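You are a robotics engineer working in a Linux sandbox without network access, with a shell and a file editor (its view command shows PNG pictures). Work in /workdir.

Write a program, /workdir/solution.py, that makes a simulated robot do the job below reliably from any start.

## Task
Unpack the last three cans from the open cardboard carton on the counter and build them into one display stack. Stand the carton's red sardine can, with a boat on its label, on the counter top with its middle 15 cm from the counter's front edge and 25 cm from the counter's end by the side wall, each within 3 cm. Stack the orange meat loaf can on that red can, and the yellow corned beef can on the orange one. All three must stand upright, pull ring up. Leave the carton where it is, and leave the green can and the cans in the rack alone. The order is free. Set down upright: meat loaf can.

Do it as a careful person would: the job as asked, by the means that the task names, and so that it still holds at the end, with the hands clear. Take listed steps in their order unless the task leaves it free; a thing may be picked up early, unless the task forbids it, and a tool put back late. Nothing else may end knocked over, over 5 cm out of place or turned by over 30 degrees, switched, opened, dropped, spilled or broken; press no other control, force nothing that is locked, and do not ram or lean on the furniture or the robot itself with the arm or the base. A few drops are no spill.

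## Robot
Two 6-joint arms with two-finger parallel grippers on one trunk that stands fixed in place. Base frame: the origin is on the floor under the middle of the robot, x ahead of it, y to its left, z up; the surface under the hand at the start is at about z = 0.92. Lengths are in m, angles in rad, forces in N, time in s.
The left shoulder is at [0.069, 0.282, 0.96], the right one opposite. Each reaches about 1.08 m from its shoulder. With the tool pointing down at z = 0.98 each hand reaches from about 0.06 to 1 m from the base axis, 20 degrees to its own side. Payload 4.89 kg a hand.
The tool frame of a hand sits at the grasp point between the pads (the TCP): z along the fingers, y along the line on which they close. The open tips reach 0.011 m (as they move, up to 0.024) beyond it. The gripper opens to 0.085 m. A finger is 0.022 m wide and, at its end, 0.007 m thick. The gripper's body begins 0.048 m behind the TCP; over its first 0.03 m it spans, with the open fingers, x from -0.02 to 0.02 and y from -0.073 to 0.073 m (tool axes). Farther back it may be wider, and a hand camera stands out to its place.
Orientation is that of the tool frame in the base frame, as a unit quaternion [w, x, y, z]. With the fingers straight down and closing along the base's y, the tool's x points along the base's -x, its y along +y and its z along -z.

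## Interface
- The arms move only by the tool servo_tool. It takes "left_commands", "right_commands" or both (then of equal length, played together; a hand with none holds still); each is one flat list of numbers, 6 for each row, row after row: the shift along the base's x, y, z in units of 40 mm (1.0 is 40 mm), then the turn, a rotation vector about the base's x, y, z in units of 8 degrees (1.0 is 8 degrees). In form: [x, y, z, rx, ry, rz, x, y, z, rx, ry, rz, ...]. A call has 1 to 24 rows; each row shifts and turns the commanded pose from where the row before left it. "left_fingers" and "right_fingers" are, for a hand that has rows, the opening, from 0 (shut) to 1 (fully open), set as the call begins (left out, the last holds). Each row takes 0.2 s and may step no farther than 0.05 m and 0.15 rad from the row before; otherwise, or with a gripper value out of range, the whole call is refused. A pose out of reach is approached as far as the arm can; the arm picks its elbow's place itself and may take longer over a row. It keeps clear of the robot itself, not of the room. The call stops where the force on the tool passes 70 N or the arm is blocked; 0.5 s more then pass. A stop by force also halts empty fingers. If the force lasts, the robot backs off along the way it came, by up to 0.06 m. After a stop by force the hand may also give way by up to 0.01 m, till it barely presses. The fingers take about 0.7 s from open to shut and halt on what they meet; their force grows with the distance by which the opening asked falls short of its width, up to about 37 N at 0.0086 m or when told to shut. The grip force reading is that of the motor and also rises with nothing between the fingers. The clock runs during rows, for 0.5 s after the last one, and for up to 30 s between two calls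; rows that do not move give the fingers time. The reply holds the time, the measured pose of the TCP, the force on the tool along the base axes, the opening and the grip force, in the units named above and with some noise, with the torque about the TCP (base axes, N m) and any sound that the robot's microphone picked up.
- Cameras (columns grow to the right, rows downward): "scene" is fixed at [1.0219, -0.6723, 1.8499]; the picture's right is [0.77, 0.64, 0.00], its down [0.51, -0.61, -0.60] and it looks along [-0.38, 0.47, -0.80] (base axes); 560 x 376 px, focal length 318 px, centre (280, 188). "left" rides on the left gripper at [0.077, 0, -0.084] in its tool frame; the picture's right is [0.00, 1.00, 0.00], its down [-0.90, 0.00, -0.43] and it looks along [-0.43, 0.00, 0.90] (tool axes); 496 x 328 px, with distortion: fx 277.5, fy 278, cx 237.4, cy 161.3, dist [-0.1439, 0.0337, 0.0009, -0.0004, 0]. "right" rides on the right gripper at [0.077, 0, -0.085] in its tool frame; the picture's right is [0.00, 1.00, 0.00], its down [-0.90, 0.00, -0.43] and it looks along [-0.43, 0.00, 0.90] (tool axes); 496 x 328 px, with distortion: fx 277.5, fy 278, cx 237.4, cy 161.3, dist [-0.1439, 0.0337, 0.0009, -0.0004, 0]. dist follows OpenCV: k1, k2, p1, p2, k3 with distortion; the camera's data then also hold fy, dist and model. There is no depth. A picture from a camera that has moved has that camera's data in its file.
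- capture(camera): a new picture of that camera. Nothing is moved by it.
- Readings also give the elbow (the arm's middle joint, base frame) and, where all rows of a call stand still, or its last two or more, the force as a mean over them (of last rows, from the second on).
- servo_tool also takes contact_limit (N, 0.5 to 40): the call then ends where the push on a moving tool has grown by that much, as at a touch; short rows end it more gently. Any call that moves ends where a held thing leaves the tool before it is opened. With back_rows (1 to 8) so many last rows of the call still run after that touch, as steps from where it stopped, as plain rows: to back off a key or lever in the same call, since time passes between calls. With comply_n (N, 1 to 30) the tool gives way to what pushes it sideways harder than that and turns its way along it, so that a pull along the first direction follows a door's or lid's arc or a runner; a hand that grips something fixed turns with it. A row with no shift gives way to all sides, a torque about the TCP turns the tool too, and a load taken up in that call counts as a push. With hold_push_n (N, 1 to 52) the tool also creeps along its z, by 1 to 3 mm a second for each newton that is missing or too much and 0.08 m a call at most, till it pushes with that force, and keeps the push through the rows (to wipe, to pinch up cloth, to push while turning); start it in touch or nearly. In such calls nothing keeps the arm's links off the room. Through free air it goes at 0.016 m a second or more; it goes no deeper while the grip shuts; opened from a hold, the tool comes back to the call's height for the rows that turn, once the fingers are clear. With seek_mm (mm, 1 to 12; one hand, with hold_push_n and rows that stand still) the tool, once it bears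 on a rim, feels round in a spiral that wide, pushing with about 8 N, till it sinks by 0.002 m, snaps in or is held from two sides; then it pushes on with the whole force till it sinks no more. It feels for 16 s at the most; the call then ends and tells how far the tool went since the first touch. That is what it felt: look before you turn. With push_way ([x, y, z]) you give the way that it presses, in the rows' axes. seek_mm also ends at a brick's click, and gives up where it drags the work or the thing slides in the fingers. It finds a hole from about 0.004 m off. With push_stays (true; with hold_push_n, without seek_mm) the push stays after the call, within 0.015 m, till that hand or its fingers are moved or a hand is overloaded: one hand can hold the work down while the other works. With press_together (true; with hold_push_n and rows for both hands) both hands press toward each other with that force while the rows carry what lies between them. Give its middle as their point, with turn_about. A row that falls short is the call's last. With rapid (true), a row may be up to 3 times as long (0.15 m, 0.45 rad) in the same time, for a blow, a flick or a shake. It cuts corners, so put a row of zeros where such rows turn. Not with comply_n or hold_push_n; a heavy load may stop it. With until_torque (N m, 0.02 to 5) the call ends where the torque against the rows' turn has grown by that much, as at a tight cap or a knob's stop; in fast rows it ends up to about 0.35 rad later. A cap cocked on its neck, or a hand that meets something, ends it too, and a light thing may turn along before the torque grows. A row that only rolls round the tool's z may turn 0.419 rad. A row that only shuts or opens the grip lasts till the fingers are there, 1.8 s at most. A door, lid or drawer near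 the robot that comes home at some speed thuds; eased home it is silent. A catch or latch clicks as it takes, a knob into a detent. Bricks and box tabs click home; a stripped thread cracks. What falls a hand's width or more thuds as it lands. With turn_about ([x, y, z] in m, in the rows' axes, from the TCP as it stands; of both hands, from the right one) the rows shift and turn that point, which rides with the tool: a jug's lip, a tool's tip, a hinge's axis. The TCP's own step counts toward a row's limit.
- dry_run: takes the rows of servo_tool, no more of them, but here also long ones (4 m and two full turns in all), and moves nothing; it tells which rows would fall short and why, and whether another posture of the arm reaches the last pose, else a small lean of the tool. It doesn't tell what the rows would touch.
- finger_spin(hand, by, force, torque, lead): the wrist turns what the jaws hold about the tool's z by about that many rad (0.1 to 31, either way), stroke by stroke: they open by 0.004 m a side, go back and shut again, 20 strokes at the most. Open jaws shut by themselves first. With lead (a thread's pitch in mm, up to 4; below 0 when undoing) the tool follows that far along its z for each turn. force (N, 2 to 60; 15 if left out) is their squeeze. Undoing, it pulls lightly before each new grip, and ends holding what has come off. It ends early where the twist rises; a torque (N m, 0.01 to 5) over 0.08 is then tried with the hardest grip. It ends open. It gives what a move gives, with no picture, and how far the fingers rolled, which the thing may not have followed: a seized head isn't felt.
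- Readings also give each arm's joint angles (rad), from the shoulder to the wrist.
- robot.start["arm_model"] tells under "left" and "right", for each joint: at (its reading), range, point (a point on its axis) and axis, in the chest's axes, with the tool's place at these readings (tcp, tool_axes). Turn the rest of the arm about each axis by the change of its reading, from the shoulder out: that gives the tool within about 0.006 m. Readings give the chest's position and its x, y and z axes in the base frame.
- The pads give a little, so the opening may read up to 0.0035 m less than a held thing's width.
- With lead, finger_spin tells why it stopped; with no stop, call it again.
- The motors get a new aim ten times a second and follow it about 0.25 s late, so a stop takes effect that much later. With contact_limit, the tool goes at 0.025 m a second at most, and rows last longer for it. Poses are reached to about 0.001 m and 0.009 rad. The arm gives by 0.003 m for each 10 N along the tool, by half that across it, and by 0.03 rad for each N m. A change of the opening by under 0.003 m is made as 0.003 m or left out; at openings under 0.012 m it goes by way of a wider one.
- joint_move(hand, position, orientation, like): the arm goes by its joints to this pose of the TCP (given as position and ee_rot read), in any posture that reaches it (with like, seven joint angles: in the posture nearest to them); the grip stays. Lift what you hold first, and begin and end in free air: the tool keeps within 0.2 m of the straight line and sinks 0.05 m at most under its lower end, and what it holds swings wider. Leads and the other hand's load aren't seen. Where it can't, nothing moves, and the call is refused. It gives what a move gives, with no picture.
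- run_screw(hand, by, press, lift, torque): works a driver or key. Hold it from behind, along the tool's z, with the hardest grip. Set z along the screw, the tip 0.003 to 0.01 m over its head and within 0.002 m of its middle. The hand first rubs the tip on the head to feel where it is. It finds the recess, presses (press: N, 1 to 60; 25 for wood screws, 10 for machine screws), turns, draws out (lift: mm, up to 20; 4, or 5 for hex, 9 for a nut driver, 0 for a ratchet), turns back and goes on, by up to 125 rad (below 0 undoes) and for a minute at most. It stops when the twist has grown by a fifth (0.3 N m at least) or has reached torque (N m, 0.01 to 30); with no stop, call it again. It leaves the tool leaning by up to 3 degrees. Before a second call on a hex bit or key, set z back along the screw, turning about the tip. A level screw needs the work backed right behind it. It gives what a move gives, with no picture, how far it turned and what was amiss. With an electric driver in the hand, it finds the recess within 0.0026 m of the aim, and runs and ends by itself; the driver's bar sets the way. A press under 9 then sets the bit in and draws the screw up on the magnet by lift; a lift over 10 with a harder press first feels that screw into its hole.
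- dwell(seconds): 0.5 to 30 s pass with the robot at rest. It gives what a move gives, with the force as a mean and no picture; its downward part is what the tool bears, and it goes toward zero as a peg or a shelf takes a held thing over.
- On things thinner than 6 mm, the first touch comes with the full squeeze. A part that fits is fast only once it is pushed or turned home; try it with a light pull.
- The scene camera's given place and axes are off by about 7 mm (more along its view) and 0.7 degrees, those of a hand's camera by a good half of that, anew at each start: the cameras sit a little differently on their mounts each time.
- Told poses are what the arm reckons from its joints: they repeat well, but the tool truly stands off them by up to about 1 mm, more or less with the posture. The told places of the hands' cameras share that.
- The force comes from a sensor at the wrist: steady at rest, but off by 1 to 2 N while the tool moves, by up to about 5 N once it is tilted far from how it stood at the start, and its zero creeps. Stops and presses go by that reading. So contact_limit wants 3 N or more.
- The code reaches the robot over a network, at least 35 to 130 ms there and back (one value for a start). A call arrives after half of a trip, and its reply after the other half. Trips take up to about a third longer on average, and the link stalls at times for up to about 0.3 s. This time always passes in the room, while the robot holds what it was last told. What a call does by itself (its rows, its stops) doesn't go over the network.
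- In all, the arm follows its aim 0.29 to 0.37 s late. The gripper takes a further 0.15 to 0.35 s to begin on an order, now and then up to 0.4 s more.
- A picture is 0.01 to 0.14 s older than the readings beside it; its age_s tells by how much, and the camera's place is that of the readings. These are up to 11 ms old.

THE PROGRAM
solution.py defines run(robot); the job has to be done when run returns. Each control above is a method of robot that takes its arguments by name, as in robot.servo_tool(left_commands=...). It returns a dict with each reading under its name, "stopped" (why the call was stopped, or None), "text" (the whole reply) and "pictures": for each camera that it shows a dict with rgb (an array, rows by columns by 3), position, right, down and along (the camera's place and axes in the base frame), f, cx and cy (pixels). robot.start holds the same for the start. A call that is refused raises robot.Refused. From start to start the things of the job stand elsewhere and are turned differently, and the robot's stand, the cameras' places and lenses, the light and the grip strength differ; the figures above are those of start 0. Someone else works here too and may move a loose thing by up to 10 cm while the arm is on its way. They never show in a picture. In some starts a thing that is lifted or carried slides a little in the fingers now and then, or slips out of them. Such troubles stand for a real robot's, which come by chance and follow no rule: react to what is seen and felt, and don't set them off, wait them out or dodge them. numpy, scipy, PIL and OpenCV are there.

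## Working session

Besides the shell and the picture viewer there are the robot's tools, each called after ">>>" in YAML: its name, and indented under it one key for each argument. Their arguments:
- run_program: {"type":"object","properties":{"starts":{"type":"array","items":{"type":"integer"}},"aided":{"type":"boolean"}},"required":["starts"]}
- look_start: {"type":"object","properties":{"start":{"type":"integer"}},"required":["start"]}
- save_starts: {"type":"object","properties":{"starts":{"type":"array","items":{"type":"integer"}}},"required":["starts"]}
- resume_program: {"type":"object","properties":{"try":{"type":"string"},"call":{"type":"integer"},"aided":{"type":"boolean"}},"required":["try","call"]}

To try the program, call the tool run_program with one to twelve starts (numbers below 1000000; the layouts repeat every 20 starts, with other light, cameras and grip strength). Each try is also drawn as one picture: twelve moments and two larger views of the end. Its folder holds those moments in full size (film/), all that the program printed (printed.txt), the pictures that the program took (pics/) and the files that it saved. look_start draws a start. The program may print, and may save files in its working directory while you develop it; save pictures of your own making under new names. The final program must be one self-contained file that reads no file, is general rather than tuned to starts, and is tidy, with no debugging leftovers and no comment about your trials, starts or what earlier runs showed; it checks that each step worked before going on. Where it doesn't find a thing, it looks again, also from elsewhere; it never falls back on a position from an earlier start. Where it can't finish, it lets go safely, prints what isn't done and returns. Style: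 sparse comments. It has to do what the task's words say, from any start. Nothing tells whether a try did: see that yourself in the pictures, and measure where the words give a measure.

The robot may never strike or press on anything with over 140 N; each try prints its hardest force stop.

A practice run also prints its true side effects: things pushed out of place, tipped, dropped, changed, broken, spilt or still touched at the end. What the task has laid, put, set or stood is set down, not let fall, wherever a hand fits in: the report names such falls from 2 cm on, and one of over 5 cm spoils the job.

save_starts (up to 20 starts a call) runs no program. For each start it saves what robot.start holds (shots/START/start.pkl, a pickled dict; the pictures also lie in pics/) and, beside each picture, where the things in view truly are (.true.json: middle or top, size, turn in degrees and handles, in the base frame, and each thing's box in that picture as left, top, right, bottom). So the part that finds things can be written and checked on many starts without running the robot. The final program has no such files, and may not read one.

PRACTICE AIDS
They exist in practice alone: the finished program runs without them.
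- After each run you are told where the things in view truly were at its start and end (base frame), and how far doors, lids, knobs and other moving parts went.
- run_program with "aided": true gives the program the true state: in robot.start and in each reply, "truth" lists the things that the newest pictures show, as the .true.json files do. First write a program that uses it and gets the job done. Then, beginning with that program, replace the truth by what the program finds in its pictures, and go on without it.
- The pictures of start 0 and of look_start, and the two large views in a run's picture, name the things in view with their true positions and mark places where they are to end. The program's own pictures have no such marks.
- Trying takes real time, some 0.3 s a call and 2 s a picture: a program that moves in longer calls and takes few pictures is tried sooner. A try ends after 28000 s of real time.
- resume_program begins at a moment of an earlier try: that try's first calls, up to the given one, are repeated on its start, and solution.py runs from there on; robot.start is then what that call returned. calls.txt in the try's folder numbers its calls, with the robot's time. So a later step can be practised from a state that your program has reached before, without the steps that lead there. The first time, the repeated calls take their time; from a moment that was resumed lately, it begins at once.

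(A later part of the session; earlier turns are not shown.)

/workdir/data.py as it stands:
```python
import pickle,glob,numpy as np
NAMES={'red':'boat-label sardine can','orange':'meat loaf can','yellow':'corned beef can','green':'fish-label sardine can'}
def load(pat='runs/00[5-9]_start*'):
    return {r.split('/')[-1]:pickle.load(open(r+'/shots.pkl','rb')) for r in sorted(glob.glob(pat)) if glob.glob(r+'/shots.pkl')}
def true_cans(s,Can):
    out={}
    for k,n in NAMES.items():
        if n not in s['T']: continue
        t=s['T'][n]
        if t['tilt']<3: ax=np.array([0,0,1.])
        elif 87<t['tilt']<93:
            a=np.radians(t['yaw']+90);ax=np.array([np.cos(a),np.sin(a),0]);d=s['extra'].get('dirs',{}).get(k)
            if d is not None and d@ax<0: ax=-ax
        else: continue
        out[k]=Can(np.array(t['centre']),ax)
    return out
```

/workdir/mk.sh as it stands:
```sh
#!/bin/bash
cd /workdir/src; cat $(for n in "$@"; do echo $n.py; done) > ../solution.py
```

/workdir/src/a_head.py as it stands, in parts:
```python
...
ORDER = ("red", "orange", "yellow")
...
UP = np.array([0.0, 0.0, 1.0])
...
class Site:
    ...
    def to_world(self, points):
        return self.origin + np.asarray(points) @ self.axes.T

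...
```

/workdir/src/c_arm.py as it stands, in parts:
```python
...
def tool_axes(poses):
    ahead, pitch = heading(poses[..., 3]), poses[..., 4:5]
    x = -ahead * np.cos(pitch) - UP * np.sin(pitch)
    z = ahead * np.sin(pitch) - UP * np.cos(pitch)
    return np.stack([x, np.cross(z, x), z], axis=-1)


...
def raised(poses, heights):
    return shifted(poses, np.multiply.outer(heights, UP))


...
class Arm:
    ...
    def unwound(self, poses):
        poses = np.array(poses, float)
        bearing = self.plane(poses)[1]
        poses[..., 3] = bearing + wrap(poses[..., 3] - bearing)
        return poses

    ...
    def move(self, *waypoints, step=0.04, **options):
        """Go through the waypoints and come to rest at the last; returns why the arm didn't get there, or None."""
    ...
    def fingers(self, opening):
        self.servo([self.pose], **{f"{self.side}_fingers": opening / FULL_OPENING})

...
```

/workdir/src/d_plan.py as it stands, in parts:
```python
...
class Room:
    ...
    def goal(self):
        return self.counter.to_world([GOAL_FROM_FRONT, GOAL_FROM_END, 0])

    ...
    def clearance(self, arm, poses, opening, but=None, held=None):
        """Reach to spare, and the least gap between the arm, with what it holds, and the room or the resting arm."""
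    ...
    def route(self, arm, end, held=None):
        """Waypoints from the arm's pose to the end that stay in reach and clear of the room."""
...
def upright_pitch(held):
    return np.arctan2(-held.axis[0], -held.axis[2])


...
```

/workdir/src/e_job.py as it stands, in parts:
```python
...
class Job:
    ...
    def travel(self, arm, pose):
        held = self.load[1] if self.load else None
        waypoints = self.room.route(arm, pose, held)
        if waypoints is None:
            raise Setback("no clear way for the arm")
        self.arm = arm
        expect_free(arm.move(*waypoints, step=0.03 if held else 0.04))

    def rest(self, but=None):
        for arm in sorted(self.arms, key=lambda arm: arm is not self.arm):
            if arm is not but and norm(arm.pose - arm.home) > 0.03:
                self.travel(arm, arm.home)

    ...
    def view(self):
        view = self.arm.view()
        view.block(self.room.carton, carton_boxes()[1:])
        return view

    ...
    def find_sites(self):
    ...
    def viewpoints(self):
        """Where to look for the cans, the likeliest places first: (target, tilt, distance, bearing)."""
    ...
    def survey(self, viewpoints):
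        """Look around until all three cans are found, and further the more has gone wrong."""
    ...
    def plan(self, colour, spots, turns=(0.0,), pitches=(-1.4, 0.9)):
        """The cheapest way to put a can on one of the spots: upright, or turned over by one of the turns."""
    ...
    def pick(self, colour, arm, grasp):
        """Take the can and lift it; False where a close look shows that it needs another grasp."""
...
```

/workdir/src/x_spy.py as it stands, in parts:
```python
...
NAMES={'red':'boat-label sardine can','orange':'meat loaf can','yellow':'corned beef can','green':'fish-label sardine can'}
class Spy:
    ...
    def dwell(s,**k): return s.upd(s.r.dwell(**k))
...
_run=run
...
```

>>> run_program:
  starts: [200,201,202,203,204,205,206,207,208,209,210,211]
  aided: true

```text
start 200: the program ran to its end; ended at 168 s after 75 calls; force stops 0; side effects: none; picture: runs/017_start200/film.png
truly, at the start (base frame, m): boat-label sardine can middle [0.708, 0.075, 0.968], turned -90.0 degrees; counter top top [0.72, 0.15, 0.92], turned -90.0 degrees; meat loaf can middle [0.648, 0.15, 0.968], turned -90.0 degrees; corned beef can middle [0.708, 0.225, 0.968], turned -90.0 degrees; sardine carton left flap middle [0.678, 0.32, 1.017], turned to 186.0 degrees (shut 0.0, open 194.0); sardine carton front flap middle [0.566, 0.15, 0.983], turned to 248.0 degrees (shut 0.0, open 252.0); sardine carton middle [0.678, 0.15, 0.97], turned -90.0 degrees; card drawer middle [0.598, 0.432, 0.848], slid to 0.0 (shut 0.0, open 0.28); sardine carton right flap middle [0.678, -0.021, 1.017], turned to 186.0 degrees (shut 0.0, open 194.0); sardine carton back flap middle [0.818, 0.15, 1.016], turned to 192.1 degrees (shut 0.0,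 open 196.0)
truly, at the end (base frame, m): boat-label sardine can middle [0.59, -0.216, 0.964], turned -110.0 degrees; counter top top [0.72, 0.15, 0.92], turned -90.0 degrees; meat loaf can middle [0.591, -0.218, 1.051], turned -60.0 degrees; corned beef can middle [0.592, -0.218, 1.139], turned -68.0 degrees; sardine carton left flap middle [0.678, 0.32, 1.017], turned to 186.1 degrees (shut 0.0, open 194.0); sardine carton front flap middle [0.567, 0.15, 0.983], turned to 248.0 degrees (shut 0.0, open 252.0)
truly, parts that move: sardine carton left flap turns from 0 (shut) to 194 (open) degrees: 186 at the start, 186 to 186.1 on the way, 186.1 at the end; sardine carton front flap turns from 0 (shut) to 252 (open) degrees: 248 at the start, 248 to 248 on the way, 248 at the end; card drawer slides from 0 (shut) to 280 (open) mm: 0 at the start, 0 to 0 on the way, 0 at the end; sardine carton right flap turns from 0 (shut) to 194 (open) degrees: 186 at the start, 186 to 186.1 on the way, 186.1 at the end; sardine carton back flap turns from 0 (shut) to 196 (open) degrees: 192.1 at the start, 192.1 to 192.1 on the way, 192.1 at the end; cloth drawer slides from 0 (shut) to 280 (open) mm: 0 at the start, 0 to 0 on the way, 0 at the end
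Setback: stopped in row 5 (right hand): the held thing left the tool.
The three cans are stacked.
t 168.0 shots 20

start 201: the program ran to its end; ended at 133 s after 61 calls; force stops 0; side effects: none; picture: runs/017_start201/film.png
truly, at the start (base frame, m): boat-label sardine can middle [0.65, 0.093, 0.968], turned -90.0 degrees; counter top top [0.67, 0.15, 0.92], turned -90.0 degrees; meat loaf can middle [0.59, 0.168, 0.968], turned -90.0 degrees; corned beef can middle [0.65, 0.243, 0.968], turned -90.0 degrees; sardine carton right flap middle [0.62, -0.003, 1.017], turned to 186.0 degrees (shut 0.0, open 194.0); sardine carton front flap middle [0.508, 0.168, 0.983], turned to 248.0 degrees (shut 0.0, open 252.0); sardine carton left flap middle [0.62, 0.338, 1.017], turned to 186.0 degrees (shut 0.0, open 194.0); sardine carton middle [0.62, 0.168, 0.97], turned -90.0 degrees; cloth drawer middle [0.548, -0.141, 0.848], slid to 0.0 (shut 0.0, open 0.28)
truly, at the end (base frame, m): boat-label sardine can middle [0.536, -0.216, 0.964], turned -110.0 degrees; counter top top [0.67, 0.15, 0.92], turned -90.0 degrees; meat loaf can middle [0.535, -0.216, 1.051], turned -90.0 degrees; corned beef can middle [0.534, -0.214, 1.139], turned -61.0 degrees; sardine carton left flap middle [0.62, 0.338, 1.017], turned to 186.0 degrees (shut 0.0, open 194.0); sardine carton front flap middle [0.508, 0.168, 0.983], turned to 248.0 degrees (shut 0.0, open 252.0)
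truly, parts that move: sardine carton right flap turns from 0 (shut) to 194 (open) degrees: 186 at the start, 186 to 186 on the way, 186 at the end; sardine carton front flap turns from 0 (shut) to 252 (open) degrees: 248 at the start, 248 to 248 on the way, 248 at the end; sardine carton left flap turns from 0 (shut) to 194 (open) degrees: 186 at the start, 186 to 186 on the way, 186 at the end; cloth drawer slides from 0 (shut) to 280 (open) mm: 0 at the start, 0 to 0 on the way, 0 at the end; card drawer slides from 0 (shut) to 280 (open) mm: 0 at the start, 0 to 0 on the way, 0 at the end; sardine carton back flap turns from 0 (shut) to 196 (open) degrees: 192.1 at the start, 192.1 to 192.1 on the way, 192.1 at the end
The three cans are stacked.
t 132.9 shots 18

start 202: the program ran to its end; ended at 123 s after 58 calls; force stops 0; side effects: none; picture: runs/017_start202/film.png
truly, at the start (base frame, m): boat-label sardine can middle [0.7, 0.084, 0.968], turned -90.0 degrees; counter top top [0.72, 0.15, 0.92], turned -90.0 degrees; meat loaf can middle [0.64, 0.159, 0.968], turned -90.0 degrees; corned beef can middle [0.7, 0.234, 0.968], turned -90.0 degrees; sardine carton right flap middle [0.67, -0.012, 1.017], turned to 186.0 degrees (shut 0.0, open 194.0); sardine carton front flap middle [0.558, 0.159, 0.983], turned to 248.0 degrees (shut 0.0, open 252.0); cloth drawer middle [0.598, -0.141, 0.848], slid to 0.0 (shut 0.0, open 0.28); sardine carton left flap middle [0.67, 0.329, 1.017], turned to 186.0 degrees (shut 0.0, open 194.0); sardine carton middle [0.67, 0.159, 0.97], turned -90.0 degrees; fish-label sardine can middle [0.82, -0.171, 0.964], turned -90.0 degrees
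truly, at the end (base frame, m): boat-label sardine can middle [0.584, -0.209, 0.964], turned -110.0 degrees; counter top top [0.72, 0.15, 0.92], turned -90.0 degrees; meat loaf can middle [0.585, -0.207, 1.051], turned -80.0 degrees; corned beef can middle [0.587, -0.209, 1.139], turned -60.0 degrees; sardine carton left flap middle [0.67, 0.329, 1.017], turned to 186.0 degrees (shut 0.0, open 194.0); sardine carton front flap middle [0.559, 0.159, 0.983], turned to 248.0 degrees (shut 0.0, open 252.0)
truly, parts that move: sardine carton right flap turns from 0 (shut) to 194 (open) degrees: 186 at the start, 186 to 186 on the way, 186 at the end; sardine carton front flap turns from 0 (shut) to 252 (open) degrees: 248 at the start, 248 to 248 on the way, 248 at the end; cloth drawer slides from 0 (shut) to 280 (open) mm: 0 at the start, 0 to 0 on the way, 0 at the end; sardine carton left flap turns from 0 (shut) to 194 (open) degrees: 186 at the start, 186 to 186 on the way, 186 at the end; sardine carton back flap turns from 0 (shut) to 196 (open) degrees: 192.1 at the start, 192.1 to 192.1 on the way, 192.1 at the end; card drawer slides from 0 (shut) to 280 (open) mm: 0 at the start, 0 to 0 on the way, 0 at the end
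The three cans are stacked.
t 123.0 shots 17

start 203: the program ran to its end; ended at 125 s after 56 calls; force stops 0; side effects: none; picture: runs/017_start203/film.png
truly, at the start (base frame, m): boat-label sardine can middle [0.7, 0.143, 0.968], turned -90.0 degrees; counter top top [0.72, 0.2, 0.92], turned -90.0 degrees; meat loaf can middle [0.64, 0.218, 0.968], turned -90.0 degrees; corned beef can middle [0.7, 0.293, 0.968], turned -90.0 degrees; sardine carton front flap middle [0.558, 0.218, 0.983], turned to 248.0 degrees (shut 0.0, open 252.0); sardine carton right flap middle [0.67, 0.047, 1.017], turned to 186.0 degrees (shut 0.0, open 194.0); sardine carton left flap middle [0.67, 0.388, 1.017], turned to 186.0 degrees (shut 0.0, open 194.0); sardine carton middle [0.67, 0.218, 0.97], turned -90.0 degrees
truly, at the end (base frame, m): boat-label sardine can middle [0.589, -0.169, 0.964], turned -100.0 degrees; counter top top [0.72, 0.2, 0.92], turned -90.0 degrees; meat loaf can middle [0.59, -0.17, 1.051], turned -80.0 degrees; corned beef can middle [0.589, -0.169, 1.139], turned -160.0 degrees; sardine carton left flap middle [0.67, 0.388, 1.017], turned to 186.0 degrees (shut 0.0, open 194.0); sardine carton front flap middle [0.559, 0.218, 0.983], turned to 248.0 degrees (shut 0.0, open 252.0)
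truly, parts that move: sardine carton front flap turns from 0 (shut) to 252 (open) degrees: 248 at the start, 248 to 248 on the way, 248 at the end; sardine carton right flap turns from 0 (shut) to 194 (open) degrees: 186 at the start, 186 to 186 on the way, 186 at the end; sardine carton left flap turns from 0 (shut) to 194 (open) degrees: 186 at the start, 186 to 186 on the way, 186 at the end; sardine carton back flap turns from 0 (shut) to 196 (open) degrees: 192.1 at the start, 192.1 to 192.1 on the way, 192.1 at the end; card drawer slides from 0 (shut) to 280 (open) mm: 0 at the start, 0 to 0 on the way, 0 at the end; cloth drawer slides from 0 (shut) to 280 (open) mm: 0 at the start, 0 to 0 on the way, 0 at the end
The three cans are stacked.
t 125.2 shots 16

start 204: the program ran to its end; ended at 246 s after 114 calls; force stops 0; side effects: none; picture: runs/017_start204/film.png
truly, at the start (base frame, m): boat-label sardine can middle [0.65, 0.137, 0.968], turned -90.0 degrees; counter top top [0.67, 0.2, 0.92], turned -90.0 degrees; meat loaf can middle [0.59, 0.212, 0.968], turned -90.0 degrees; corned beef can middle [0.65, 0.287, 0.968], turned -90.0 degrees; sardine carton left flap middle [0.62, 0.382, 1.017], turned to 186.0 degrees (shut 0.0, open 194.0); sardine carton front flap middle [0.508, 0.212, 0.983], turned to 248.0 degrees (shut 0.0, open 252.0); sardine carton middle [0.62, 0.212, 0.97], turned -90.0 degrees; sardine carton right flap middle [0.62, 0.041, 1.017], turned to 186.0 degrees (shut 0.0, open 194.0); sardine carton back flap middle [0.76, 0.212, 1.016], turned to 192.1 degrees (shut 0.0, open 196.0); card drawer middle [0.548, 0.482, 0.848], slid to 0.0 (shut 0.0, open 0.28)
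truly, at the end (base frame, m): boat-label sardine can middle [0.543, -0.163, 0.964], turned -98.0 degrees; counter top top [0.67, 0.2, 0.92], turned -90.0 degrees; meat loaf can middle [0.543, -0.165, 1.051], turned -78.0 degrees; corned beef can middle [0.545, -0.164, 1.139], turned -131.0 degrees; sardine carton left flap middle [0.62, 0.382, 1.017], turned to 186.1 degrees (shut 0.0, open 194.0); sardine carton front flap middle [0.509, 0.212, 0.983], turned to 248.0 degrees (shut 0.0, open 252.0); sardine carton middle [0.62, 0.212, 0.97], turned -90.0 degrees
truly, parts that move: sardine carton left flap turns from 0 (shut) to 194 (open) degrees: 186 at the start, 186 to 186.1 on the way, 186.1 at the end; sardine carton front flap turns from 0 (shut) to 252 (open) degrees: 248 at the start, 248 to 248 on the way, 248 at the end; sardine carton right flap turns from 0 (shut) to 194 (open) degrees: 186 at the start, 186 to 186.1 on the way, 186.1 at the end; sardine carton back flap turns from 0 (shut) to 196 (open) degrees: 192.1 at the start, 192.1 to 192.2 on the way, 192.2 at the end; card drawer slides from 0 (shut) to 280 (open) mm: 0 at the start, 0 to 0 on the way, 0 at the end; cloth drawer slides from 0 (shut) to 280 (open) mm: 0 at the start, 0 to 0 on the way, 0 at the end
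Setback: stopped in row 13 (left hand): the held thing left the tool.
Setback: stopped in row 6 (left hand): the held thing left the tool.
Setback: stopped in row 8 (left hand): the held thing left the tool.
Setback: stopped in row 6 (left hand): the held thing left the tool.
The three cans are stacked.
t 246.0 shots 29

start 205: the program ran to its end; ended at 217 s after 97 calls; force stops 0; side effects: none; picture: runs/017_start205/film.png
truly, at the start (base frame, m): boat-label sardine can middle [0.71, 0.025, 0.968], turned -90.0 degrees; counter top top [0.72, 0.1, 0.92], turned -90.0 degrees; meat loaf can middle [0.65, 0.1, 0.968], turned -90.0 degrees; corned beef can middle [0.71, 0.175, 0.968], turned -90.0 degrees; sardine carton right flap middle [0.68, -0.071, 1.017], turned to 186.0 degrees (shut 0.0, open 194.0); sardine carton front flap middle [0.568, 0.1, 0.983], turned to 248.0 degrees (shut 0.0, open 252.0); cloth drawer middle [0.598, -0.191, 0.848], slid to 0.0 (shut 0.0, open 0.28); sardine carton left flap middle [0.68, 0.271, 1.017], turned to 186.0 degrees (shut 0.0, open 194.0)
truly, at the end (base frame, m): boat-label sardine can middle [0.587, -0.269, 0.964], turned -104.0 degrees; meat loaf can middle [0.587, -0.269, 1.051], turned -78.0 degrees; corned beef can middle [0.585, -0.268, 1.139], turned -60.0 degrees; sardine carton left flap middle [0.68, 0.271, 1.017], turned to 186.1 degrees (shut 0.0, open 194.0)
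truly, parts that move: sardine carton right flap turns from 0 (shut) to 194 (open) degrees: 186 at the start, 186 to 186.1 on the way, 186.1 at the end; sardine carton front flap turns from 0 (shut) to 252 (open) degrees: 248 at the start, 248 to 248 on the way, 248 at the end; cloth drawer slides from 0 (shut) to 280 (open) mm: 0 at the start, 0 to 0 on the way, 0 at the end; sardine carton left flap turns from 0 (shut) to 194 (open) degrees: 186 at the start, 186 to 186.1 on the way, 186.1 at the end; sardine carton back flap turns from 0 (shut) to 196 (open) degrees: 192.1 at the start, 192.1 to 192.2 on the way, 192.2 at the end; card drawer slides from 0 (shut) to 280 (open) mm: 0 at the start, 0 to 0 on the way, 0 at the end
Setback: stopped in row 13 (right hand): the held thing left the tool.
Setback: stopped in row 5 (right hand): the held thing left the tool.
The three cans are stacked.
t 216.9 shots 26

start 206: the program ran to its end; ended at 191 s after 86 calls; force stops 0; side effects: none; picture: runs/017_start206/film.png
truly, at the start (base frame, m): boat-label sardine can middle [0.7, 0.094, 0.968], turned -90.0 degrees; meat loaf can middle [0.64, 0.169, 0.968], turned -90.0 degrees; corned beef can middle [0.7, 0.244, 0.968], turned -90.0 degrees; sardine carton front flap middle [0.558, 0.169, 0.983], turned to 248.0 degrees (shut 0.0, open 252.0); sardine carton left flap middle [0.67, 0.34, 1.017], turned to 186.0 degrees (shut 0.0, open 194.0); sardine carton middle [0.67, 0.169, 0.97], turned -90.0 degrees; sardine carton right flap middle [0.67, -0.002, 1.017], turned to 186.0 degrees (shut 0.0, open 194.0); sardine carton back flap middle [0.81, 0.169, 1.016], turned to 192.1 degrees (shut 0.0, open 196.0)
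truly, at the end (base frame, m): boat-label sardine can middle [0.584, -0.215, 0.964], turned -90.0 degrees; meat loaf can middle [0.582, -0.216, 1.051], turned -46.0 degrees; corned beef can middle [0.581, -0.215, 1.139], turned -53.0 degrees; sardine carton left flap middle [0.67, 0.34, 1.017], turned to 186.1 degrees (shut 0.0, open 194.0); sardine carton front flap middle [0.558, 0.169, 0.983], turned to 248.0 degrees (shut 0.0, open 252.0)
truly, parts that move: sardine carton front flap turns from 0 (shut) to 252 (open) degrees: 248 at the start, 248 to 248 on the way, 248 at the end; sardine carton left flap turns from 0 (shut) to 194 (open) degrees: 186 at the start, 186 to 186.1 on the way, 186.1 at the end; sardine carton right flap turns from 0 (shut) to 194 (open) degrees: 186 at the start, 186 to 186.1 on the way, 186.1 at the end; sardine carton back flap turns from 0 (shut) to 196 (open) degrees: 192.1 at the start, 192.1 to 192.2 on the way, 192.2 at the end; card drawer slides from 0 (shut) to 280 (open) mm: 0 at the start, 0 to 0 on the way, 0 at the end; cloth drawer slides from 0 (shut) to 280 (open) mm: 0 at the start, 0 to 0 on the way, 0 at the end
Setback: stopped in row 6 (left hand): the held thing left the tool.
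Setback: stopped in row 6 (left hand): the held thing left the tool.
The three cans are stacked.
t 191.1 shots 23

start 207: the program ran to its end; ended at 120 s after 56 calls; force stops 0; side effects: none; picture: runs/017_start207/film.png
truly, at the start (base frame, m): boat-label sardine can middle [0.75, 0.097, 0.968], turned -90.0 degrees; counter top top [0.77, 0.15, 0.92], turned -90.0 degrees; meat loaf can middle [0.69, 0.172, 0.968], turned -90.0 degrees; corned beef can middle [0.75, 0.247, 0.968], turned -90.0 degrees; sardine carton front flap middle [0.608, 0.172, 0.983], turned to 248.0 degrees (shut 0.0, open 252.0); sardine carton left flap middle [0.72, 0.343, 1.017], turned to 186.0 degrees (shut 0.0, open 194.0); sardine carton middle [0.72, 0.172, 0.97], turned -90.0 degrees; sardine carton right flap middle [0.72, 0.001, 1.017], turned to 186.0 degrees (shut 0.0, open 194.0); sardine carton back flap middle [0.86, 0.172, 1.016], turned to 192.1 degrees (shut 0.0, open 196.0); card drawer middle [0.648, 0.432, 0.848], slid to 0.0 (shut 0.0, open 0.28)
truly, at the end (base frame, m): boat-label sardine can middle [0.636, -0.218, 0.964], turned -100.0 degrees; counter top top [0.77, 0.15, 0.92], turned -90.0 degrees; meat loaf can middle [0.636, -0.218, 1.051], turned -60.0 degrees; corned beef can middle [0.638, -0.218, 1.139], turned -60.0 degrees; sardine carton left flap middle [0.72, 0.343, 1.017], turned to 186.0 degrees (shut 0.0, open 194.0); sardine carton front flap middle [0.609, 0.172, 0.983], turned to 248.0 degrees (shut 0.0, open 252.0)
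truly, parts that move: sardine carton front flap turns from 0 (shut) to 252 (open) degrees: 248 at the start, 248 to 248 on the way, 248 at the end; sardine carton left flap turns from 0 (shut) to 194 (open) degrees: 186 at the start, 186 to 186 on the way, 186 at the end; sardine carton right flap turns from 0 (shut) to 194 (open) degrees: 186 at the start, 186 to 186 on the way, 186 at the end; sardine carton back flap turns from 0 (shut) to 196 (open) degrees: 192.1 at the start, 192.1 to 192.1 on the way, 192.1 at the end; card drawer slides from 0 (shut) to 280 (open) mm: 0 at the start, 0 to 0 on the way, 0 at the end; cloth drawer slides from 0 (shut) to 280 (open) mm: 0 at the start, 0 to 0 on the way, 0 at the end
The three cans are stacked.
t 120.0 shots 16

start 208: the program ran to its end; ended at 173 s after 76 calls; force stops 0; side effects: none; picture: runs/017_start208/film.png
truly, at the start (base frame, m): boat-label sardine can middle [0.7, 0.09, 0.968], turned -90.0 degrees; counter top top [0.72, 0.15, 0.92], turned -90.0 degrees; meat loaf can middle [0.64, 0.165, 0.968], turned -90.0 degrees; corned beef can middle [0.7, 0.24, 0.968], turned -90.0 degrees; sardine carton right flap middle [0.67, -0.006, 1.017], turned to 186.0 degrees (shut 0.0, open 194.0); sardine carton front flap middle [0.558, 0.165, 0.983], turned to 248.0 degrees (shut 0.0, open 252.0); cloth drawer middle [0.598, -0.141, 0.848], slid to 0.0 (shut 0.0, open 0.28); sardine carton middle [0.67, 0.165, 0.97], turned -90.0 degrees; fish-label sardine can middle [0.82, -0.165, 0.964], turned -90.0 degrees
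truly, at the end (base frame, m): boat-label sardine can middle [0.588, -0.214, 0.964], turned -113.0 degrees; counter top top [0.72, 0.15, 0.92], turned -90.0 degrees; meat loaf can middle [0.588, -0.215, 1.051], turned -65.0 degrees; corned beef can middle [0.589, -0.214, 1.139], turned -67.0 degrees; sardine carton left flap middle [0.67, 0.335, 1.017], turned to 186.1 degrees (shut 0.0, open 194.0); sardine carton front flap middle [0.558, 0.165, 0.983], turned to 248.0 degrees (shut 0.0, open 252.0)
truly, parts that move: sardine carton right flap turns from 0 (shut) to 194 (open) degrees: 186 at the start, 186 to 186.1 on the way, 186.1 at the end; sardine carton front flap turns from 0 (shut) to 252 (open) degrees: 248 at the start, 248 to 248 on the way, 248 at the end; cloth drawer slides from 0 (shut) to 280 (open) mm: 0 at the start, 0 to 0 on the way, 0 at the end; sardine carton left flap turns from 0 (shut) to 194 (open) degrees: 186 at the start, 186 to 186.1 on the way, 186.1 at the end; sardine carton back flap turns from 0 (shut) to 196 (open) degrees: 192.1 at the start, 192.1 to 192.1 on the way, 192.1 at the end; card drawer slides from 0 (shut) to 280 (open) mm: 0 at the start, 0 to 0 on the way, 0 at the end
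Setback: stopped in row 6 (right hand): the held thing left the tool.
The three cans are stacked.
t 173.2 shots 21

start 209: the program ran to its end; ended at 217 s after 96 calls; force stops 0; side effects: none; picture: runs/017_start209/film.png
truly, at the start (base frame, m): boat-label sardine can middle [0.71, 0.125, 0.968], turned -90.0 degrees; meat loaf can middle [0.65, 0.2, 0.968], turned -90.0 degrees; corned beef can middle [0.71, 0.275, 0.968], turned -90.0 degrees; sardine carton right flap middle [0.68, 0.029, 1.017], turned to 186.0 degrees (shut 0.0, open 194.0); sardine carton front flap middle [0.568, 0.2, 0.983], turned to 248.0 degrees (shut 0.0, open 252.0); cloth drawer middle [0.598, -0.091, 0.848], slid to 0.0 (shut 0.0, open 0.28)
truly, at the end (base frame, m): boat-label sardine can middle [0.589, -0.158, 0.964], turned -118.0 degrees; counter top top [0.72, 0.2, 0.92], turned -90.0 degrees; meat loaf can middle [0.588, -0.16, 1.051], turned -58.0 degrees; corned beef can middle [0.59, -0.16, 1.139], turned -60.0 degrees; sardine carton left flap middle [0.68, 0.37, 1.017], turned to 186.1 degrees (shut 0.0, open 194.0); sardine carton front flap middle [0.569, 0.2, 0.983], turned to 248.0 degrees (shut 0.0, open 252.0)
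truly, parts that move: sardine carton right flap turns from 0 (shut) to 194 (open) degrees: 186 at the start, 186 to 186.1 on the way, 186.1 at the end; sardine carton front flap turns from 0 (shut) to 252 (open) degrees: 248 at the start, 248 to 248 on the way, 248 at the end; cloth drawer slides from 0 (shut) to 280 (open) mm: 0 at the start, 0 to 0 on the way, 0 at the end; sardine carton left flap turns from 0 (shut) to 194 (open) degrees: 186 at the start, 186 to 186.1 on the way, 186.1 at the end; sardine carton back flap turns from 0 (shut) to 196 (open) degrees: 192.1 at the start, 192.1 to 192.2 on the way, 192.2 at the end; card drawer slides from 0 (shut) to 280 (open) mm: 0 at the start, 0 to 0 on the way, 0 at the end
Setback: stopped in row 6 (left hand): the held thing left the tool.
Setback: stopped in row 8 (left hand): the held thing left the tool.
The three cans are stacked.
t 216.7 shots 27

start 210: the program ran to its end; ended at 235 s after 107 calls; force stops 0; side effects: none; picture: runs/017_start210/film.png
truly, at the start (base frame, m): boat-label sardine can middle [0.65, 0.043, 0.968], turned -90.0 degrees; counter top top [0.67, 0.1, 0.92], turned -90.0 degrees; meat loaf can middle [0.59, 0.118, 0.968], turned -90.0 degrees; corned beef can middle [0.65, 0.193, 0.968], turned -90.0 degrees; sardine carton front flap middle [0.508, 0.118, 0.983], turned to 248.0 degrees (shut 0.0, open 252.0); sardine carton left flap middle [0.62, 0.289, 1.017], turned to 186.0 degrees (shut 0.0, open 194.0); sardine carton middle [0.62, 0.118, 0.97], turned -90.0 degrees; sardine carton right flap middle [0.62, -0.053, 1.017], turned to 186.0 degrees (shut 0.0, open 194.0); sardine carton back flap middle [0.76, 0.118, 1.016], turned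 to 192.1 degrees (shut 0.0, open 196.0); card drawer middle [0.548, 0.382, 0.848], slid to 0.0 (shut 0.0, open 0.28)
truly, at the end (base frame, m): boat-label sardine can middle [0.537, -0.266, 0.964], turned -89.0 degrees; counter top top [0.67, 0.1, 0.92], turned -90.0 degrees; meat loaf can middle [0.537, -0.267, 1.051], turned -92.0 degrees; corned beef can middle [0.539, -0.268, 1.139], turned -93.0 degrees; sardine carton left flap middle [0.62, 0.288, 1.017], turned to 186.1 degrees (shut 0.0, open 194.0); sardine carton front flap middle [0.508, 0.118, 0.983], turned to 248.0 degrees (shut 0.0, open 252.0); card drawer middle [0.548, 0.382, 0.848], slid to 0.0 (shut 0.0, open 0.28)
truly, parts that move: sardine carton front flap turns from 0 (shut) to 252 (open) degrees: 248 at the start, 248 to 248 on the way, 248 at the end; sardine carton left flap turns from 0 (shut) to 194 (open) degrees: 186 at the start, 186 to 186.1 on the way, 186.1 at the end; sardine carton right flap turns from 0 (shut) to 194 (open) degrees: 186 at the start, 186 to 186.1 on the way, 186.1 at the end; sardine carton back flap turns from 0 (shut) to 196 (open) degrees: 192.1 at the start, 192.1 to 192.2 on the way, 192.2 at the end; card drawer slides from 0 (shut) to 280 (open) mm: 0 at the start, 0 to 0 on the way, 0 at the end; cloth drawer slides from 0 (shut) to 280 (open) mm: 0 at the start, 0 to 0 on the way, 0 at the end
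Setback: stopped in row 7 (right hand): the held thing left the tool.
Setback: stopped in row 5 (right hand): the held thing left the tool.
Setback: stopped in row 6 (right hand): the held thing left the tool.
The three cans are stacked.
t 234.5 shots 29

start 211: the program ran to its end; ended at 128 s after 58 calls; force stops 0; side effects: none; picture: runs/017_start211/film.png
truly, at the start (base frame, m): boat-label sardine can middle [0.65, 0.096, 0.968], turned -90.0 degrees; counter top top [0.67, 0.15, 0.92], turned -90.0 degrees; meat loaf can middle [0.59, 0.171, 0.968], turned -90.0 degrees; corned beef can middle [0.65, 0.246, 0.968], turned -90.0 degrees; sardine carton right flap middle [0.62, 0.0, 1.017], turned to 186.0 degrees (shut 0.0, open 194.0); sardine carton front flap middle [0.508, 0.171, 0.983], turned to 248.0 degrees (shut 0.0, open 252.0); sardine carton left flap middle [0.62, 0.341, 1.017], turned to 186.0 degrees (shut 0.0, open 194.0); cloth drawer middle [0.548, -0.141, 0.848], slid to 0.0 (shut 0.0, open 0.28); sardine carton middle [0.62, 0.171, 0.97], turned -90.0 degrees; fish-label sardine can middle [0.77, -0.159, 0.964], turned -90.0 degrees; sardine carton back flap middle [0.76, 0.171, 1.016], turned to 192.1 degrees (shut 0.0, open 196.0)
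truly, at the end (base frame, m): boat-label sardine can middle [0.538, -0.214, 0.964], turned -110.0 degrees; counter top top [0.67, 0.15, 0.92], turned -90.0 degrees; meat loaf can middle [0.538, -0.215, 1.051], turned -90.0 degrees; corned beef can middle [0.54, -0.215, 1.139], turned -60.0 degrees; sardine carton left flap middle [0.62, 0.341, 1.017], turned to 186.0 degrees (shut 0.0, open 194.0); sardine carton front flap middle [0.509, 0.171, 0.983], turned to 248.0 degrees (shut 0.0, open 252.0)
truly, parts that move: sardine carton right flap turns from 0 (shut) to 194 (open) degrees: 186 at the start, 186 to 186 on the way, 186 at the end; sardine carton front flap turns from 0 (shut) to 252 (open) degrees: 248 at the start, 248 to 248 on the way, 248 at the end; sardine carton left flap turns from 0 (shut) to 194 (open) degrees: 186 at the start, 186 to 186 on the way, 186 at the end; cloth drawer slides from 0 (shut) to 280 (open) mm: 0 at the start, 0 to 0 on the way, 0 at the end; sardine carton back flap turns from 0 (shut) to 196 (open) degrees: 192.1 at the start, 192.1 to 192.1 on the way, 192.1 at the end; card drawer slides from 0 (shut) to 280 (open) mm: 0 at the start, 0 to 0 on the way, 0 at the end
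The three cans are stacked.
t 128.1 shots 17
```

```bash
cd /workdir && python slips.py '017*' | grep -v " 0$"; cat moved.py; cat conf.py
```

```text
017_start200 1
   t92.5 hand[0.03  0.076 0.171] -> 
017_start204 4
   t31.2 hand[-0.079 -0.37   0.118] -> r[-0.061 -0.322  0.044]/0
   t93.0 hand[-0.032 -0.002  0.192] -> 
   t122.2 hand[-0.03  -0.003  0.206] -> o[-0.036  0.017  0.048]/0
   t150.5 hand[-0.038  0.017  0.203] -> o[-0.034  0.029  0.048]/0
017_start205 2
   t66.1 hand[-0.043 -0.357  0.207] -> o[-0.051 -0.289  0.044]/0
   t140.0 hand[0.029 0.077 0.179] -> 
017_start206 2
   t25.4 hand[ 0.03  -0.073  0.196] -> r[ 0.024 -0.079  0.048]/0
   t89.3 hand[-0.028  0.003  0.196] -> 
017_start208 1
   t97.4 hand[0.03  0.073 0.191] -> 
017_start209 2
   t25.7 hand[ 0.03  -0.077  0.214] -> r[ 0.041 -0.072  0.048]/0
   t86.4 hand[-0.031 -0.002  0.206] -> o[-0.023 -0.017  0.048]/0
017_start210 3
   t37.1 hand[ 0.029 -0.077  0.205] -> r[ 0.017 -0.082  0.048]/0
   t102.6 hand[-0.03   0.     0.174] -> 
   t169.5 hand[0.028 0.074 0.199] -> y[0.04  0.072 0.048]/0
import data,sys,numpy as np
for r,S in data.load('runs/'+sys.argv[1]).items():
    last={};out=[]
    for i,s in enumerate(S):
        for n,t in s['T'].items():
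            if 'centre' not in t: continue
            c=np.array(t['centre']);job=n in list(data.NAMES.values())[:3]
            if n in last and np.linalg.norm(c-last[n])>.008 and (not job or (len(sys.argv)>2 and abs(c[2]-last[n][2])<.002 and c[2]<.97)): out.append('%d:%s%s'%(i,n[:14],((c-last[n])*1000).round().astype(int)))
            last[n]=c
    if out: print(r,*out[:8])
import sys,re,glob,numpy as np
S=[];M=[]
for f in sorted(glob.glob(f'runs/{sys.argv[1]}/log.txt')):
    for l in open(f):
        if l.startswith('# confirm'):
            for a,b in re.findall(r'\(np.float64\(([\d.]+)\), (?:np.float32\(([-\d.]+)\)|None)\)',l):
                S.append(float(a));M.append(float(b) if b else np.nan)
                if float(a)<.5 or (b and float(b)<.56): print(f.split('/')[1],re.sub(r'np.float\d+|array|[()]','',l).strip()[:120])
print(len(S),np.percentile(S,[0,5,50]),np.nanpercentile(M,[0,5,50]),np.isnan(M).sum())
```

```bash
cd /workdir && python moved.py '01[237]*' x | cut -c1-200; sed -i 's/float(b)<.56/float(b)<.36/' conf.py; python conf.py '017*'; grep -c "^# pick" runs/017*/log.txt | tr '\n' ' '
```

```text
012_start10 4:crossed-out pr[   0 -120    0] 9:crossed-out pr[  0 120   0] 13:price card[-110  -10    0]
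012_start11 4:crossed-out pr[   0 -120    0] 9:crossed-out pr[  0 120   0] 13:price card[-110  -10    0]
012_start12 4:crossed-out pr[   0 -120    0] 8:crossed-out pr[  0 120   0] 13:price card[-110  -10    0]
012_start19 4:crossed-out pr[   0 -120    0] 12:crossed-out pr[  0 120   0]
012_start33 8:crossed-out pr[   0 -120    0] 13:crossed-out pr[  0 120   0] 17:price card[-110  -10    0]
012_start56 5:crossed-out pr[   0 -120    0] 13:crossed-out pr[  0 120   0] 18:price card[-110  -10    0]
013_start111 4:crossed-out pr[   0 -120    0] 10:meat loaf can[  9 -16   0] 15:crossed-out pr[  0 120   0] 19:price card[-110  -10    0]
013_start13 4:crossed-out pr[   0 -120    0] 4:price card[110  10   0] 9:crossed-out pr[  0 120   0] 13:price card[-110  -10    0]
013_start14 4:crossed-out pr[   0 -120    0] 7:meat loaf can[ 8 -3  0] 12:crossed-out pr[  0 120   0] 15:price card[-110  -10    0]
013_start15 4:crossed-out pr[   0 -120    0] 8:crossed-out pr[  0 120   0]
013_start16 4:crossed-out pr[   0 -120    0] 8:crossed-out pr[  0 120   0] 13:price card[-110  -10    0]
013_start17 4:crossed-out pr[   0 -120    0] 4:price card[110  10   0] 9:crossed-out pr[  0 120   0] 13:price card[-110  -10    0]
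013_start18 4:crossed-out pr[   0 -120    0] 9:crossed-out pr[  0 120   0] 12:price card[-110  -10    0]
013_start21 6:crossed-out pr[   0 -120    0] 11:crossed-out pr[  0 120   0]
013_start22 4:crossed-out pr[   0 -120    0] 4:price card[110  10   0] 8:crossed-out pr[  0 120   0] 11:crossed-out pr[   0 -120    0] 12:crossed-out pr[  0 120   0] 17:price card[-110  -10    0]
013_start9 4:crossed-out pr[   0 -120    0] 4:price card[110  10   0] 9:crossed-out pr[  0 120   0] 11:corned beef ca[-15  -3   0] 17:price card[-110  -10    0]
017_start200 4:crossed-out pr[   0 -120    0] 4:price card[110  10   0] 8:crossed-out pr[  0 120   0] 17:price card[-110  -10    0]
017_start201 6:crossed-out pr[   0 -120    0] 11:crossed-out pr[  0 120   0] 15:price card[-110  -10    0]
017_start202 5:crossed-out pr[   0 -120    0] 5:price card[110  10   0] 9:crossed-out pr[  0 120   0] 14:price card[-110  -10    0]
017_start203 4:crossed-out pr[   0 -120    0] 9:crossed-out pr[  0 120   0] 12:price card[-110  -10    0]
017_start204 4:crossed-out pr[   0 -120    0] 4:price card[110  10   0] 14:meat loaf can[-8 19  0] 17:meat loaf can[ 2 12  0] 22:crossed-out pr[  0 120   0] 25:price card[-110  -10    0] 26:price card
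017_start205 4:crossed-out pr[   0 -120    0] 4:price card[110  10   0] 10:crossed-out pr[  0 120   0] 12:crossed-out pr[   0 -120    0] 15:crossed-out pr[  0 120   0] 23:price card[-110  -10    0]
017_start206 7:crossed-out pr[   0 -120    0] 15:crossed-out pr[  0 120   0] 20:price card[-110  -10    0]
017_start207 4:crossed-out pr[   0 -120    0] 8:crossed-out pr[  0 120   0] 13:price card[-110  -10    0]
017_start208 5:crossed-out pr[   0 -120    0] 9:crossed-out pr[  0 120   0] 18:price card[-110  -10    0]
017_start209 3:boat-label sar[11  3  0] 7:crossed-out pr[   0 -120    0] 7:price card[110  10   0] 10:meat loaf can[  7 -17   0] 15:crossed-out pr[  0 120   0] 20:price card[-110  -10    0] 25:price c
017_start210 5:boat-label sar[-13  -7   0] 9:crossed-out pr[   0 -120    0] 18:crossed-out pr[  0 120   0] 20:corned beef ca[10 -3  0] 23:fish-label sar[328 345  20] 25:fish-label sar[-328 -345  -20] 
017_start211 5:crossed-out pr[   0 -120    0] 10:crossed-out pr[  0 120   0] 14:price card[-110  -10    0]
runs/017_start200/log.txt:3 runs/017_start201/log.txt:3 runs/017_start202/log.txt:3 runs/017_start203/log.txt:3 runs/017_start204/log.txt:4 runs/017_start205/log.txt:4 runs/017_start206/log.txt:3 runs/017_start207/log.txt:3 runs/017_start208/log.txt:3 runs/017_start209/log.txt:3 runs/017_start210/log.txt:3 runs/017_start211/log.txt:3 Traceback (most recent call last):
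  File "/workdir/conf.py", line 9, in <module>
    print(len(S),np.percentile(S,[0,5,50]),np.nanpercentile(M,[0,5,50]),np.isnan(M).sum())
                 ~~~~~~~~~~~~~^^^^^^^^^^^^
    return _quantile_unchecked(
        a, q, axis, out, overwrite_input, method, keepdims, weights)
    return _ureduce(a,
                    func=_quantile_ureduce_func,
    ...<5 lines>...
                    overwrite_input=overwrite_input,
                    method=method)
    r = func(a, **kwargs)
    result = _quantile(arr,
                       quantiles=q,
    ...<2 lines>...
                       out=out,
                       weights=wgt)
    slices_having_nans = np.isnan(arr[-1, ...])
                                  ~~~^^^^^^^^^
IndexError: index -1 is out of bounds for axis 0 with size 0
```

```bash
cd /workdir && sed -i 's/np.float32/np.float\\d+/' conf.py && python conf.py '017*'; python lg.py 017_start201 0 60 | cut -c1-220; python lg.py 017_start210 0 30 | cut -c1-220
```

```text
017_start204 # confirm 0.0s [ 0.5446, -0.1635,  1.0512], [ 0., -0.,  1.], [0.43, 0.4702862363767037]
111 [0.43  0.605 0.72 ] [0.39968103 0.41719099 0.49714993] 0
# survey 2.1s y[.65 .244 .968]^ r[.65 .094 .968]^ o[.589 .169 .968]^ s3 TRUE r[.65,.093,.968]/0 o[.59,.168,.968]/0 y[.65,.243,.968]/0
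# plan 1.0s 'left',[.65,.094,.991,2.094,-.436],[0.,0.,.07],[0.,0.],.4,.0 s3 
 l 45.3 24 [.536 -.215 .987] F [-.1,.9,.2] w .053 STOP17 force r[.536,-.216,.964]/0
# plan 1.9s 'left',[.589,.169,.991,1.047,-.436],[0.,0.,.07],[0.,0.],.3,.0 s7 
# survey 1.9s r[.649 .041 .968]^ y[.649 .192 .968]^ o[.589 .116 .968]^ s3 TRUE r[.65,.043,.968]/0 o[.59,.118,.968]/0 y[.65,.193,.968]/0
# plan .9s 'right',[.649,.041,.991,2.094,-.349],[0.,0.,.07],[0.,0.],.4,.0 s3 
```

View /workdir/runs/017_start205/film.png

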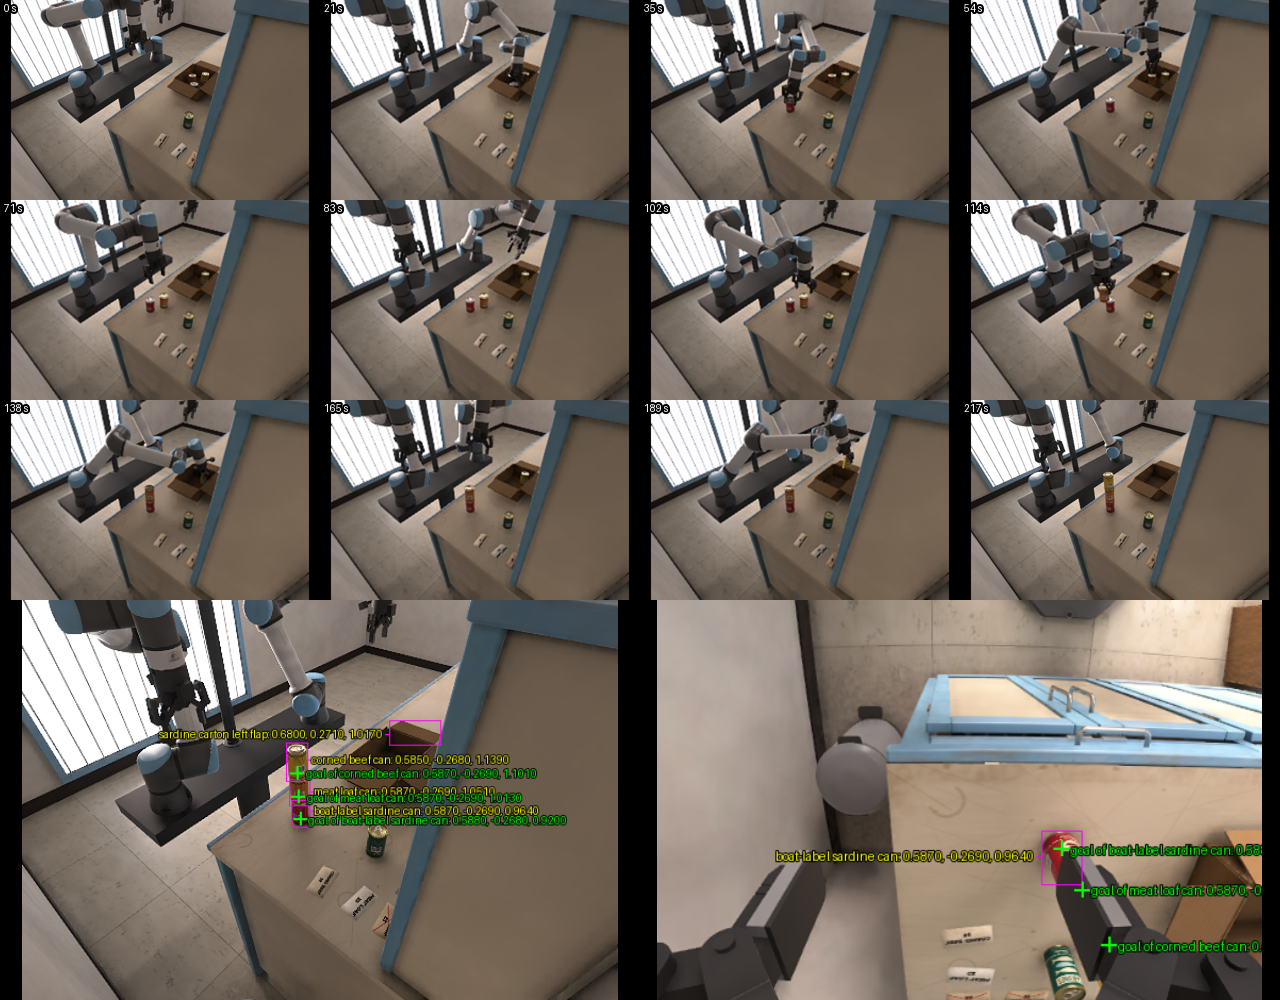

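```bash
cd /workdir && python lg.py 011_start56 125 150 f | cut -c1-150 | grep "^ [lr]" | head -12; awk '$2>=130 && $2<=150' runs/011_start56/calls.txt | tr '\n' ';'
cat > src/x_lay.py <<'EOF'

def run(robot):
    spy=Spy(robot)
    try:
        rng=np.random.default_rng(int(robot.start['pictures']['left']['rgb'].sum()))
        job=Job(spy);job.find_sites();job.survey(job.viewpoints());room=job.room
        colour=str(rng.choice(ORDER))
        for _ in range(3):
            t=job.plan(colour,room.goal[None],pitches=np.radians([-31,11]))
            if job.pick(colour,t.arm,t.grasp): break
        arm,h=job.arm,job.load[1]
        for _ in range(3000):
            spot=room.carton.to_world([rng.uniform(-.06,.06),rng.uniform(-.09,.09),.004])
            p=np.r_[0,0,0,rng.uniform(-3,3),upright_pitch(h)+rng.choice([-1,1])*np.radians(50)]
            p[:3]=spot+UP*rng.uniform(.055,.08)-tool_axes(p)@h.centre;p=arm.unwound(p)
            if abs(p[4])>1.1: continue
            sp,gap=room.clearance(arm,np.array([p,raised(p,.05),raised(p,.12)]),.075,held=h)
            if sp.min()>0 and gap.min()>.003 and room.route(arm,raised(p,.12),h): break
        job.travel(arm,raised(p,.12));arm.move(p,step=.02)
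        arm.fingers(.075);job.load=None;arm.move(raised(arm.pose,.12));arm.fingers(.085);spy.dwell(seconds=2);job.arm.view()
        print('laid',colour,(np.array(spy.T[NAMES[colour]]['centre'])-room.carton.origin).round(3),spy.T[NAMES[colour]]['tilt'],spy.last['t'])
        job.rest()
    except Setback as e:
        print('prelude',e);return
    spy.start=dict(spy.last);spy.start['pictures']={}
    try: _run(spy)
    finally: pickle.dump(spy.shots,open('shots.pkl','wb'));print('t',spy.last['t'],'shots',len(spy.shots))
EOF
```

```text
 l 126.1 16 [.563 -.006 .955] F [.9,1.7,1.5] w .066 
 l 128.0 1 [.563 -.006 .955] F [1.0,1.6,1.3] w .053 y[.571,.03,.947]/90
 l 129.7 4 [.563 -.005 1.035] F [.4,1.5,1.2] w .043 STOP4 held y[.56,.022,.964]/180
 l 131.2 1 [.563 -.005 1.035] F [.5,1.4,1.3] w .066 
 l 133.1 6 [.562 -.005 1.12] F [.3,1.6,1.1] w .066 
 l 134.3 1 [.562 -.005 1.12] F [.4,1.8,1.1] w .085 
 l 141.4 22 [.697 .306 1.213] F [.7,-.3,-.8] w .085 
 l 144.1 6 [.694 .126 1.213] F [-.4,-.2,-1.0] w .085 
 l 149.9 22 [.587 -.094 1.25] F [-.4,-.1,-.6] w .085 
69 131.2 s servo_tool;70 133.1 s servo_tool;71 134.3 s servo_tool;72 136.4 s dwell;73 141.4 s servo_tool;74 141.5 s capture;75 144.1 s servo_tool;76 144.1 s capture;77 149.9 s servo_tool;78 150.0 s capture;
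```

>>> resume_program:
  try: "011_start56"
  call: 73
  aided: true

```text
start 56: the program ran to its end; ended at 346 s after 90 calls; force stops 0; side effects: none; picture: runs/018_start56/film.png
truly, at the start (base frame, m): boat-label sardine can middle [0.7, 0.098, 0.968], turned -90.0 degrees; counter top top [0.72, 0.15, 0.92], turned -90.0 degrees; meat loaf can middle [0.64, 0.173, 0.968], turned -90.0 degrees; corned beef can middle [0.7, 0.248, 0.968], turned -90.0 degrees; sardine carton front flap middle [0.558, 0.173, 0.983], turned to 248.0 degrees (shut 0.0, open 252.0); sardine carton left flap middle [0.67, 0.343, 1.017], turned to 186.0 degrees (shut 0.0, open 194.0); sardine carton middle [0.67, 0.173, 0.97], turned -90.0 degrees; sardine carton right flap middle [0.67, 0.002, 1.017], turned to 186.0 degrees (shut 0.0, open 194.0); sardine carton back flap middle [0.81, 0.173, 1.016], turned to 192.1 degrees (shut 0.0, open 196.0); card drawer middle [0.598, 0.432, 0.848], slid to 0.0 (shut 0.0, open 0.28)
truly, at the end (base frame, m): boat-label sardine can middle [0.589, -0.215, 0.964], turned -110.0 degrees; meat loaf can middle [0.588, -0.216, 1.051], turned -40.0 degrees; corned beef can middle [0.589, -0.216, 1.139], turned 127.0 degrees; sardine carton left flap middle [0.699, 0.383, 1.017], turned to 186.0 degrees (shut 0.0, open 194.0); sardine carton front flap middle [0.588, 0.213, 0.983], turned to 248.7 degrees (shut 0.0, open 252.0)
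truly, parts that move: sardine carton front flap turns from 0 (shut) to 252 (open) degrees: 248 at the start, 248 to 248.7 on the way, 248.7 at the end; sardine carton left flap turns from 0 (shut) to 194 (open) degrees: 186 at the start, 186 to 186 on the way, 186 at the end; sardine carton right flap turns from 0 (shut) to 194 (open) degrees: 186 at the start, 186 to 186.1 on the way, 186.1 at the end; sardine carton back flap turns from 0 (shut) to 196 (open) degrees: 192.1 at the start, 192.1 to 192.1 on the way, 192.1 at the end; card drawer slides from 0 (shut) to 280 (open) mm: 0 at the start, 0 to 0 on the way, 0 at the end; cloth drawer slides from 0 (shut) to 280 (open) mm: 0 at the start, 0 to 0 on the way, 0 at the end
Setback: the arm fell short.
The three cans are stacked.
t 346.1 shots 28
```

```bash
cd /workdir && python lg.py 018_start56 0 999 | cut -c1-200 | sed 's/ o\[[^]]*\][^ ]*//g; s/ r\[[^]]*\][^ ]*//g'; ./mk.sh a_head b_vision c_arm d_plan e_job x_spy x_lay
```

```text
# survey 3.1s y[.543 -.041 .947][.2 1. 0.] s4 TRUE y[.546,-.041,.947]/90
# find_ring .5s y[.546 -.041 .947][.3 1. 0.] s6 TRUE y[.546,-.041,.947]/90
# plan 4.0s None s6 
# plan 5.6s 'left',[.538,-.075,.952,-1.825,0.],[0.,0.,.07],[0.,0.],1.1,1.570 s6 
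 l 201.0 24 [.6 -.095 .954] F [.1,.0,-2.2] w .053 STOP18 force y[.569,-.078,.948]/90
# find_ring .6s y[.576 -.07 .947][-.9 .5 0.] s12 TRUE y[.574,-.07,.947]/90
# plan 3.5s 'right',[.563,-.063,.947,2.622,-1.047],[-.05,.03,.04],[0.,0.],1.0,.0 s12 
! pick the arm fell short
# survey 3.3s y[.572 -.07 .947][-.9 .5 0.] s15 TRUE y[.574,-.07,.947]/90
# find_ring .6s y[.576 -.071 .947][-.9 .5 0.] s17 TRUE y[.574,-.07,.947]/90
# plan 3.7s 'right',[.569,-.066,.951,-.522,.785],[-.04,.02,.05],[0.,0.],1.1,.0 s17 
 r 299.2 24 [.571 -.079 .981] F [.5,-.9,2.1] w .053 STOP13 force y[.568,-.077,.964]/0
# plan 2.0s 'right',[.568,-.077,.987,-.524,0.],[0.,0.,.07],[0.,0.],.1,.0 s21 
 r 329.6 24 [.589 -.216 1.161] F [.7,.0,.5] w .053 STOP18 force y[.589,-.216,1.139]/0
# survey 2.0s y[.59 -.216 1.139]^ s27 TRUE y[.589,-.216,1.139]/0
```

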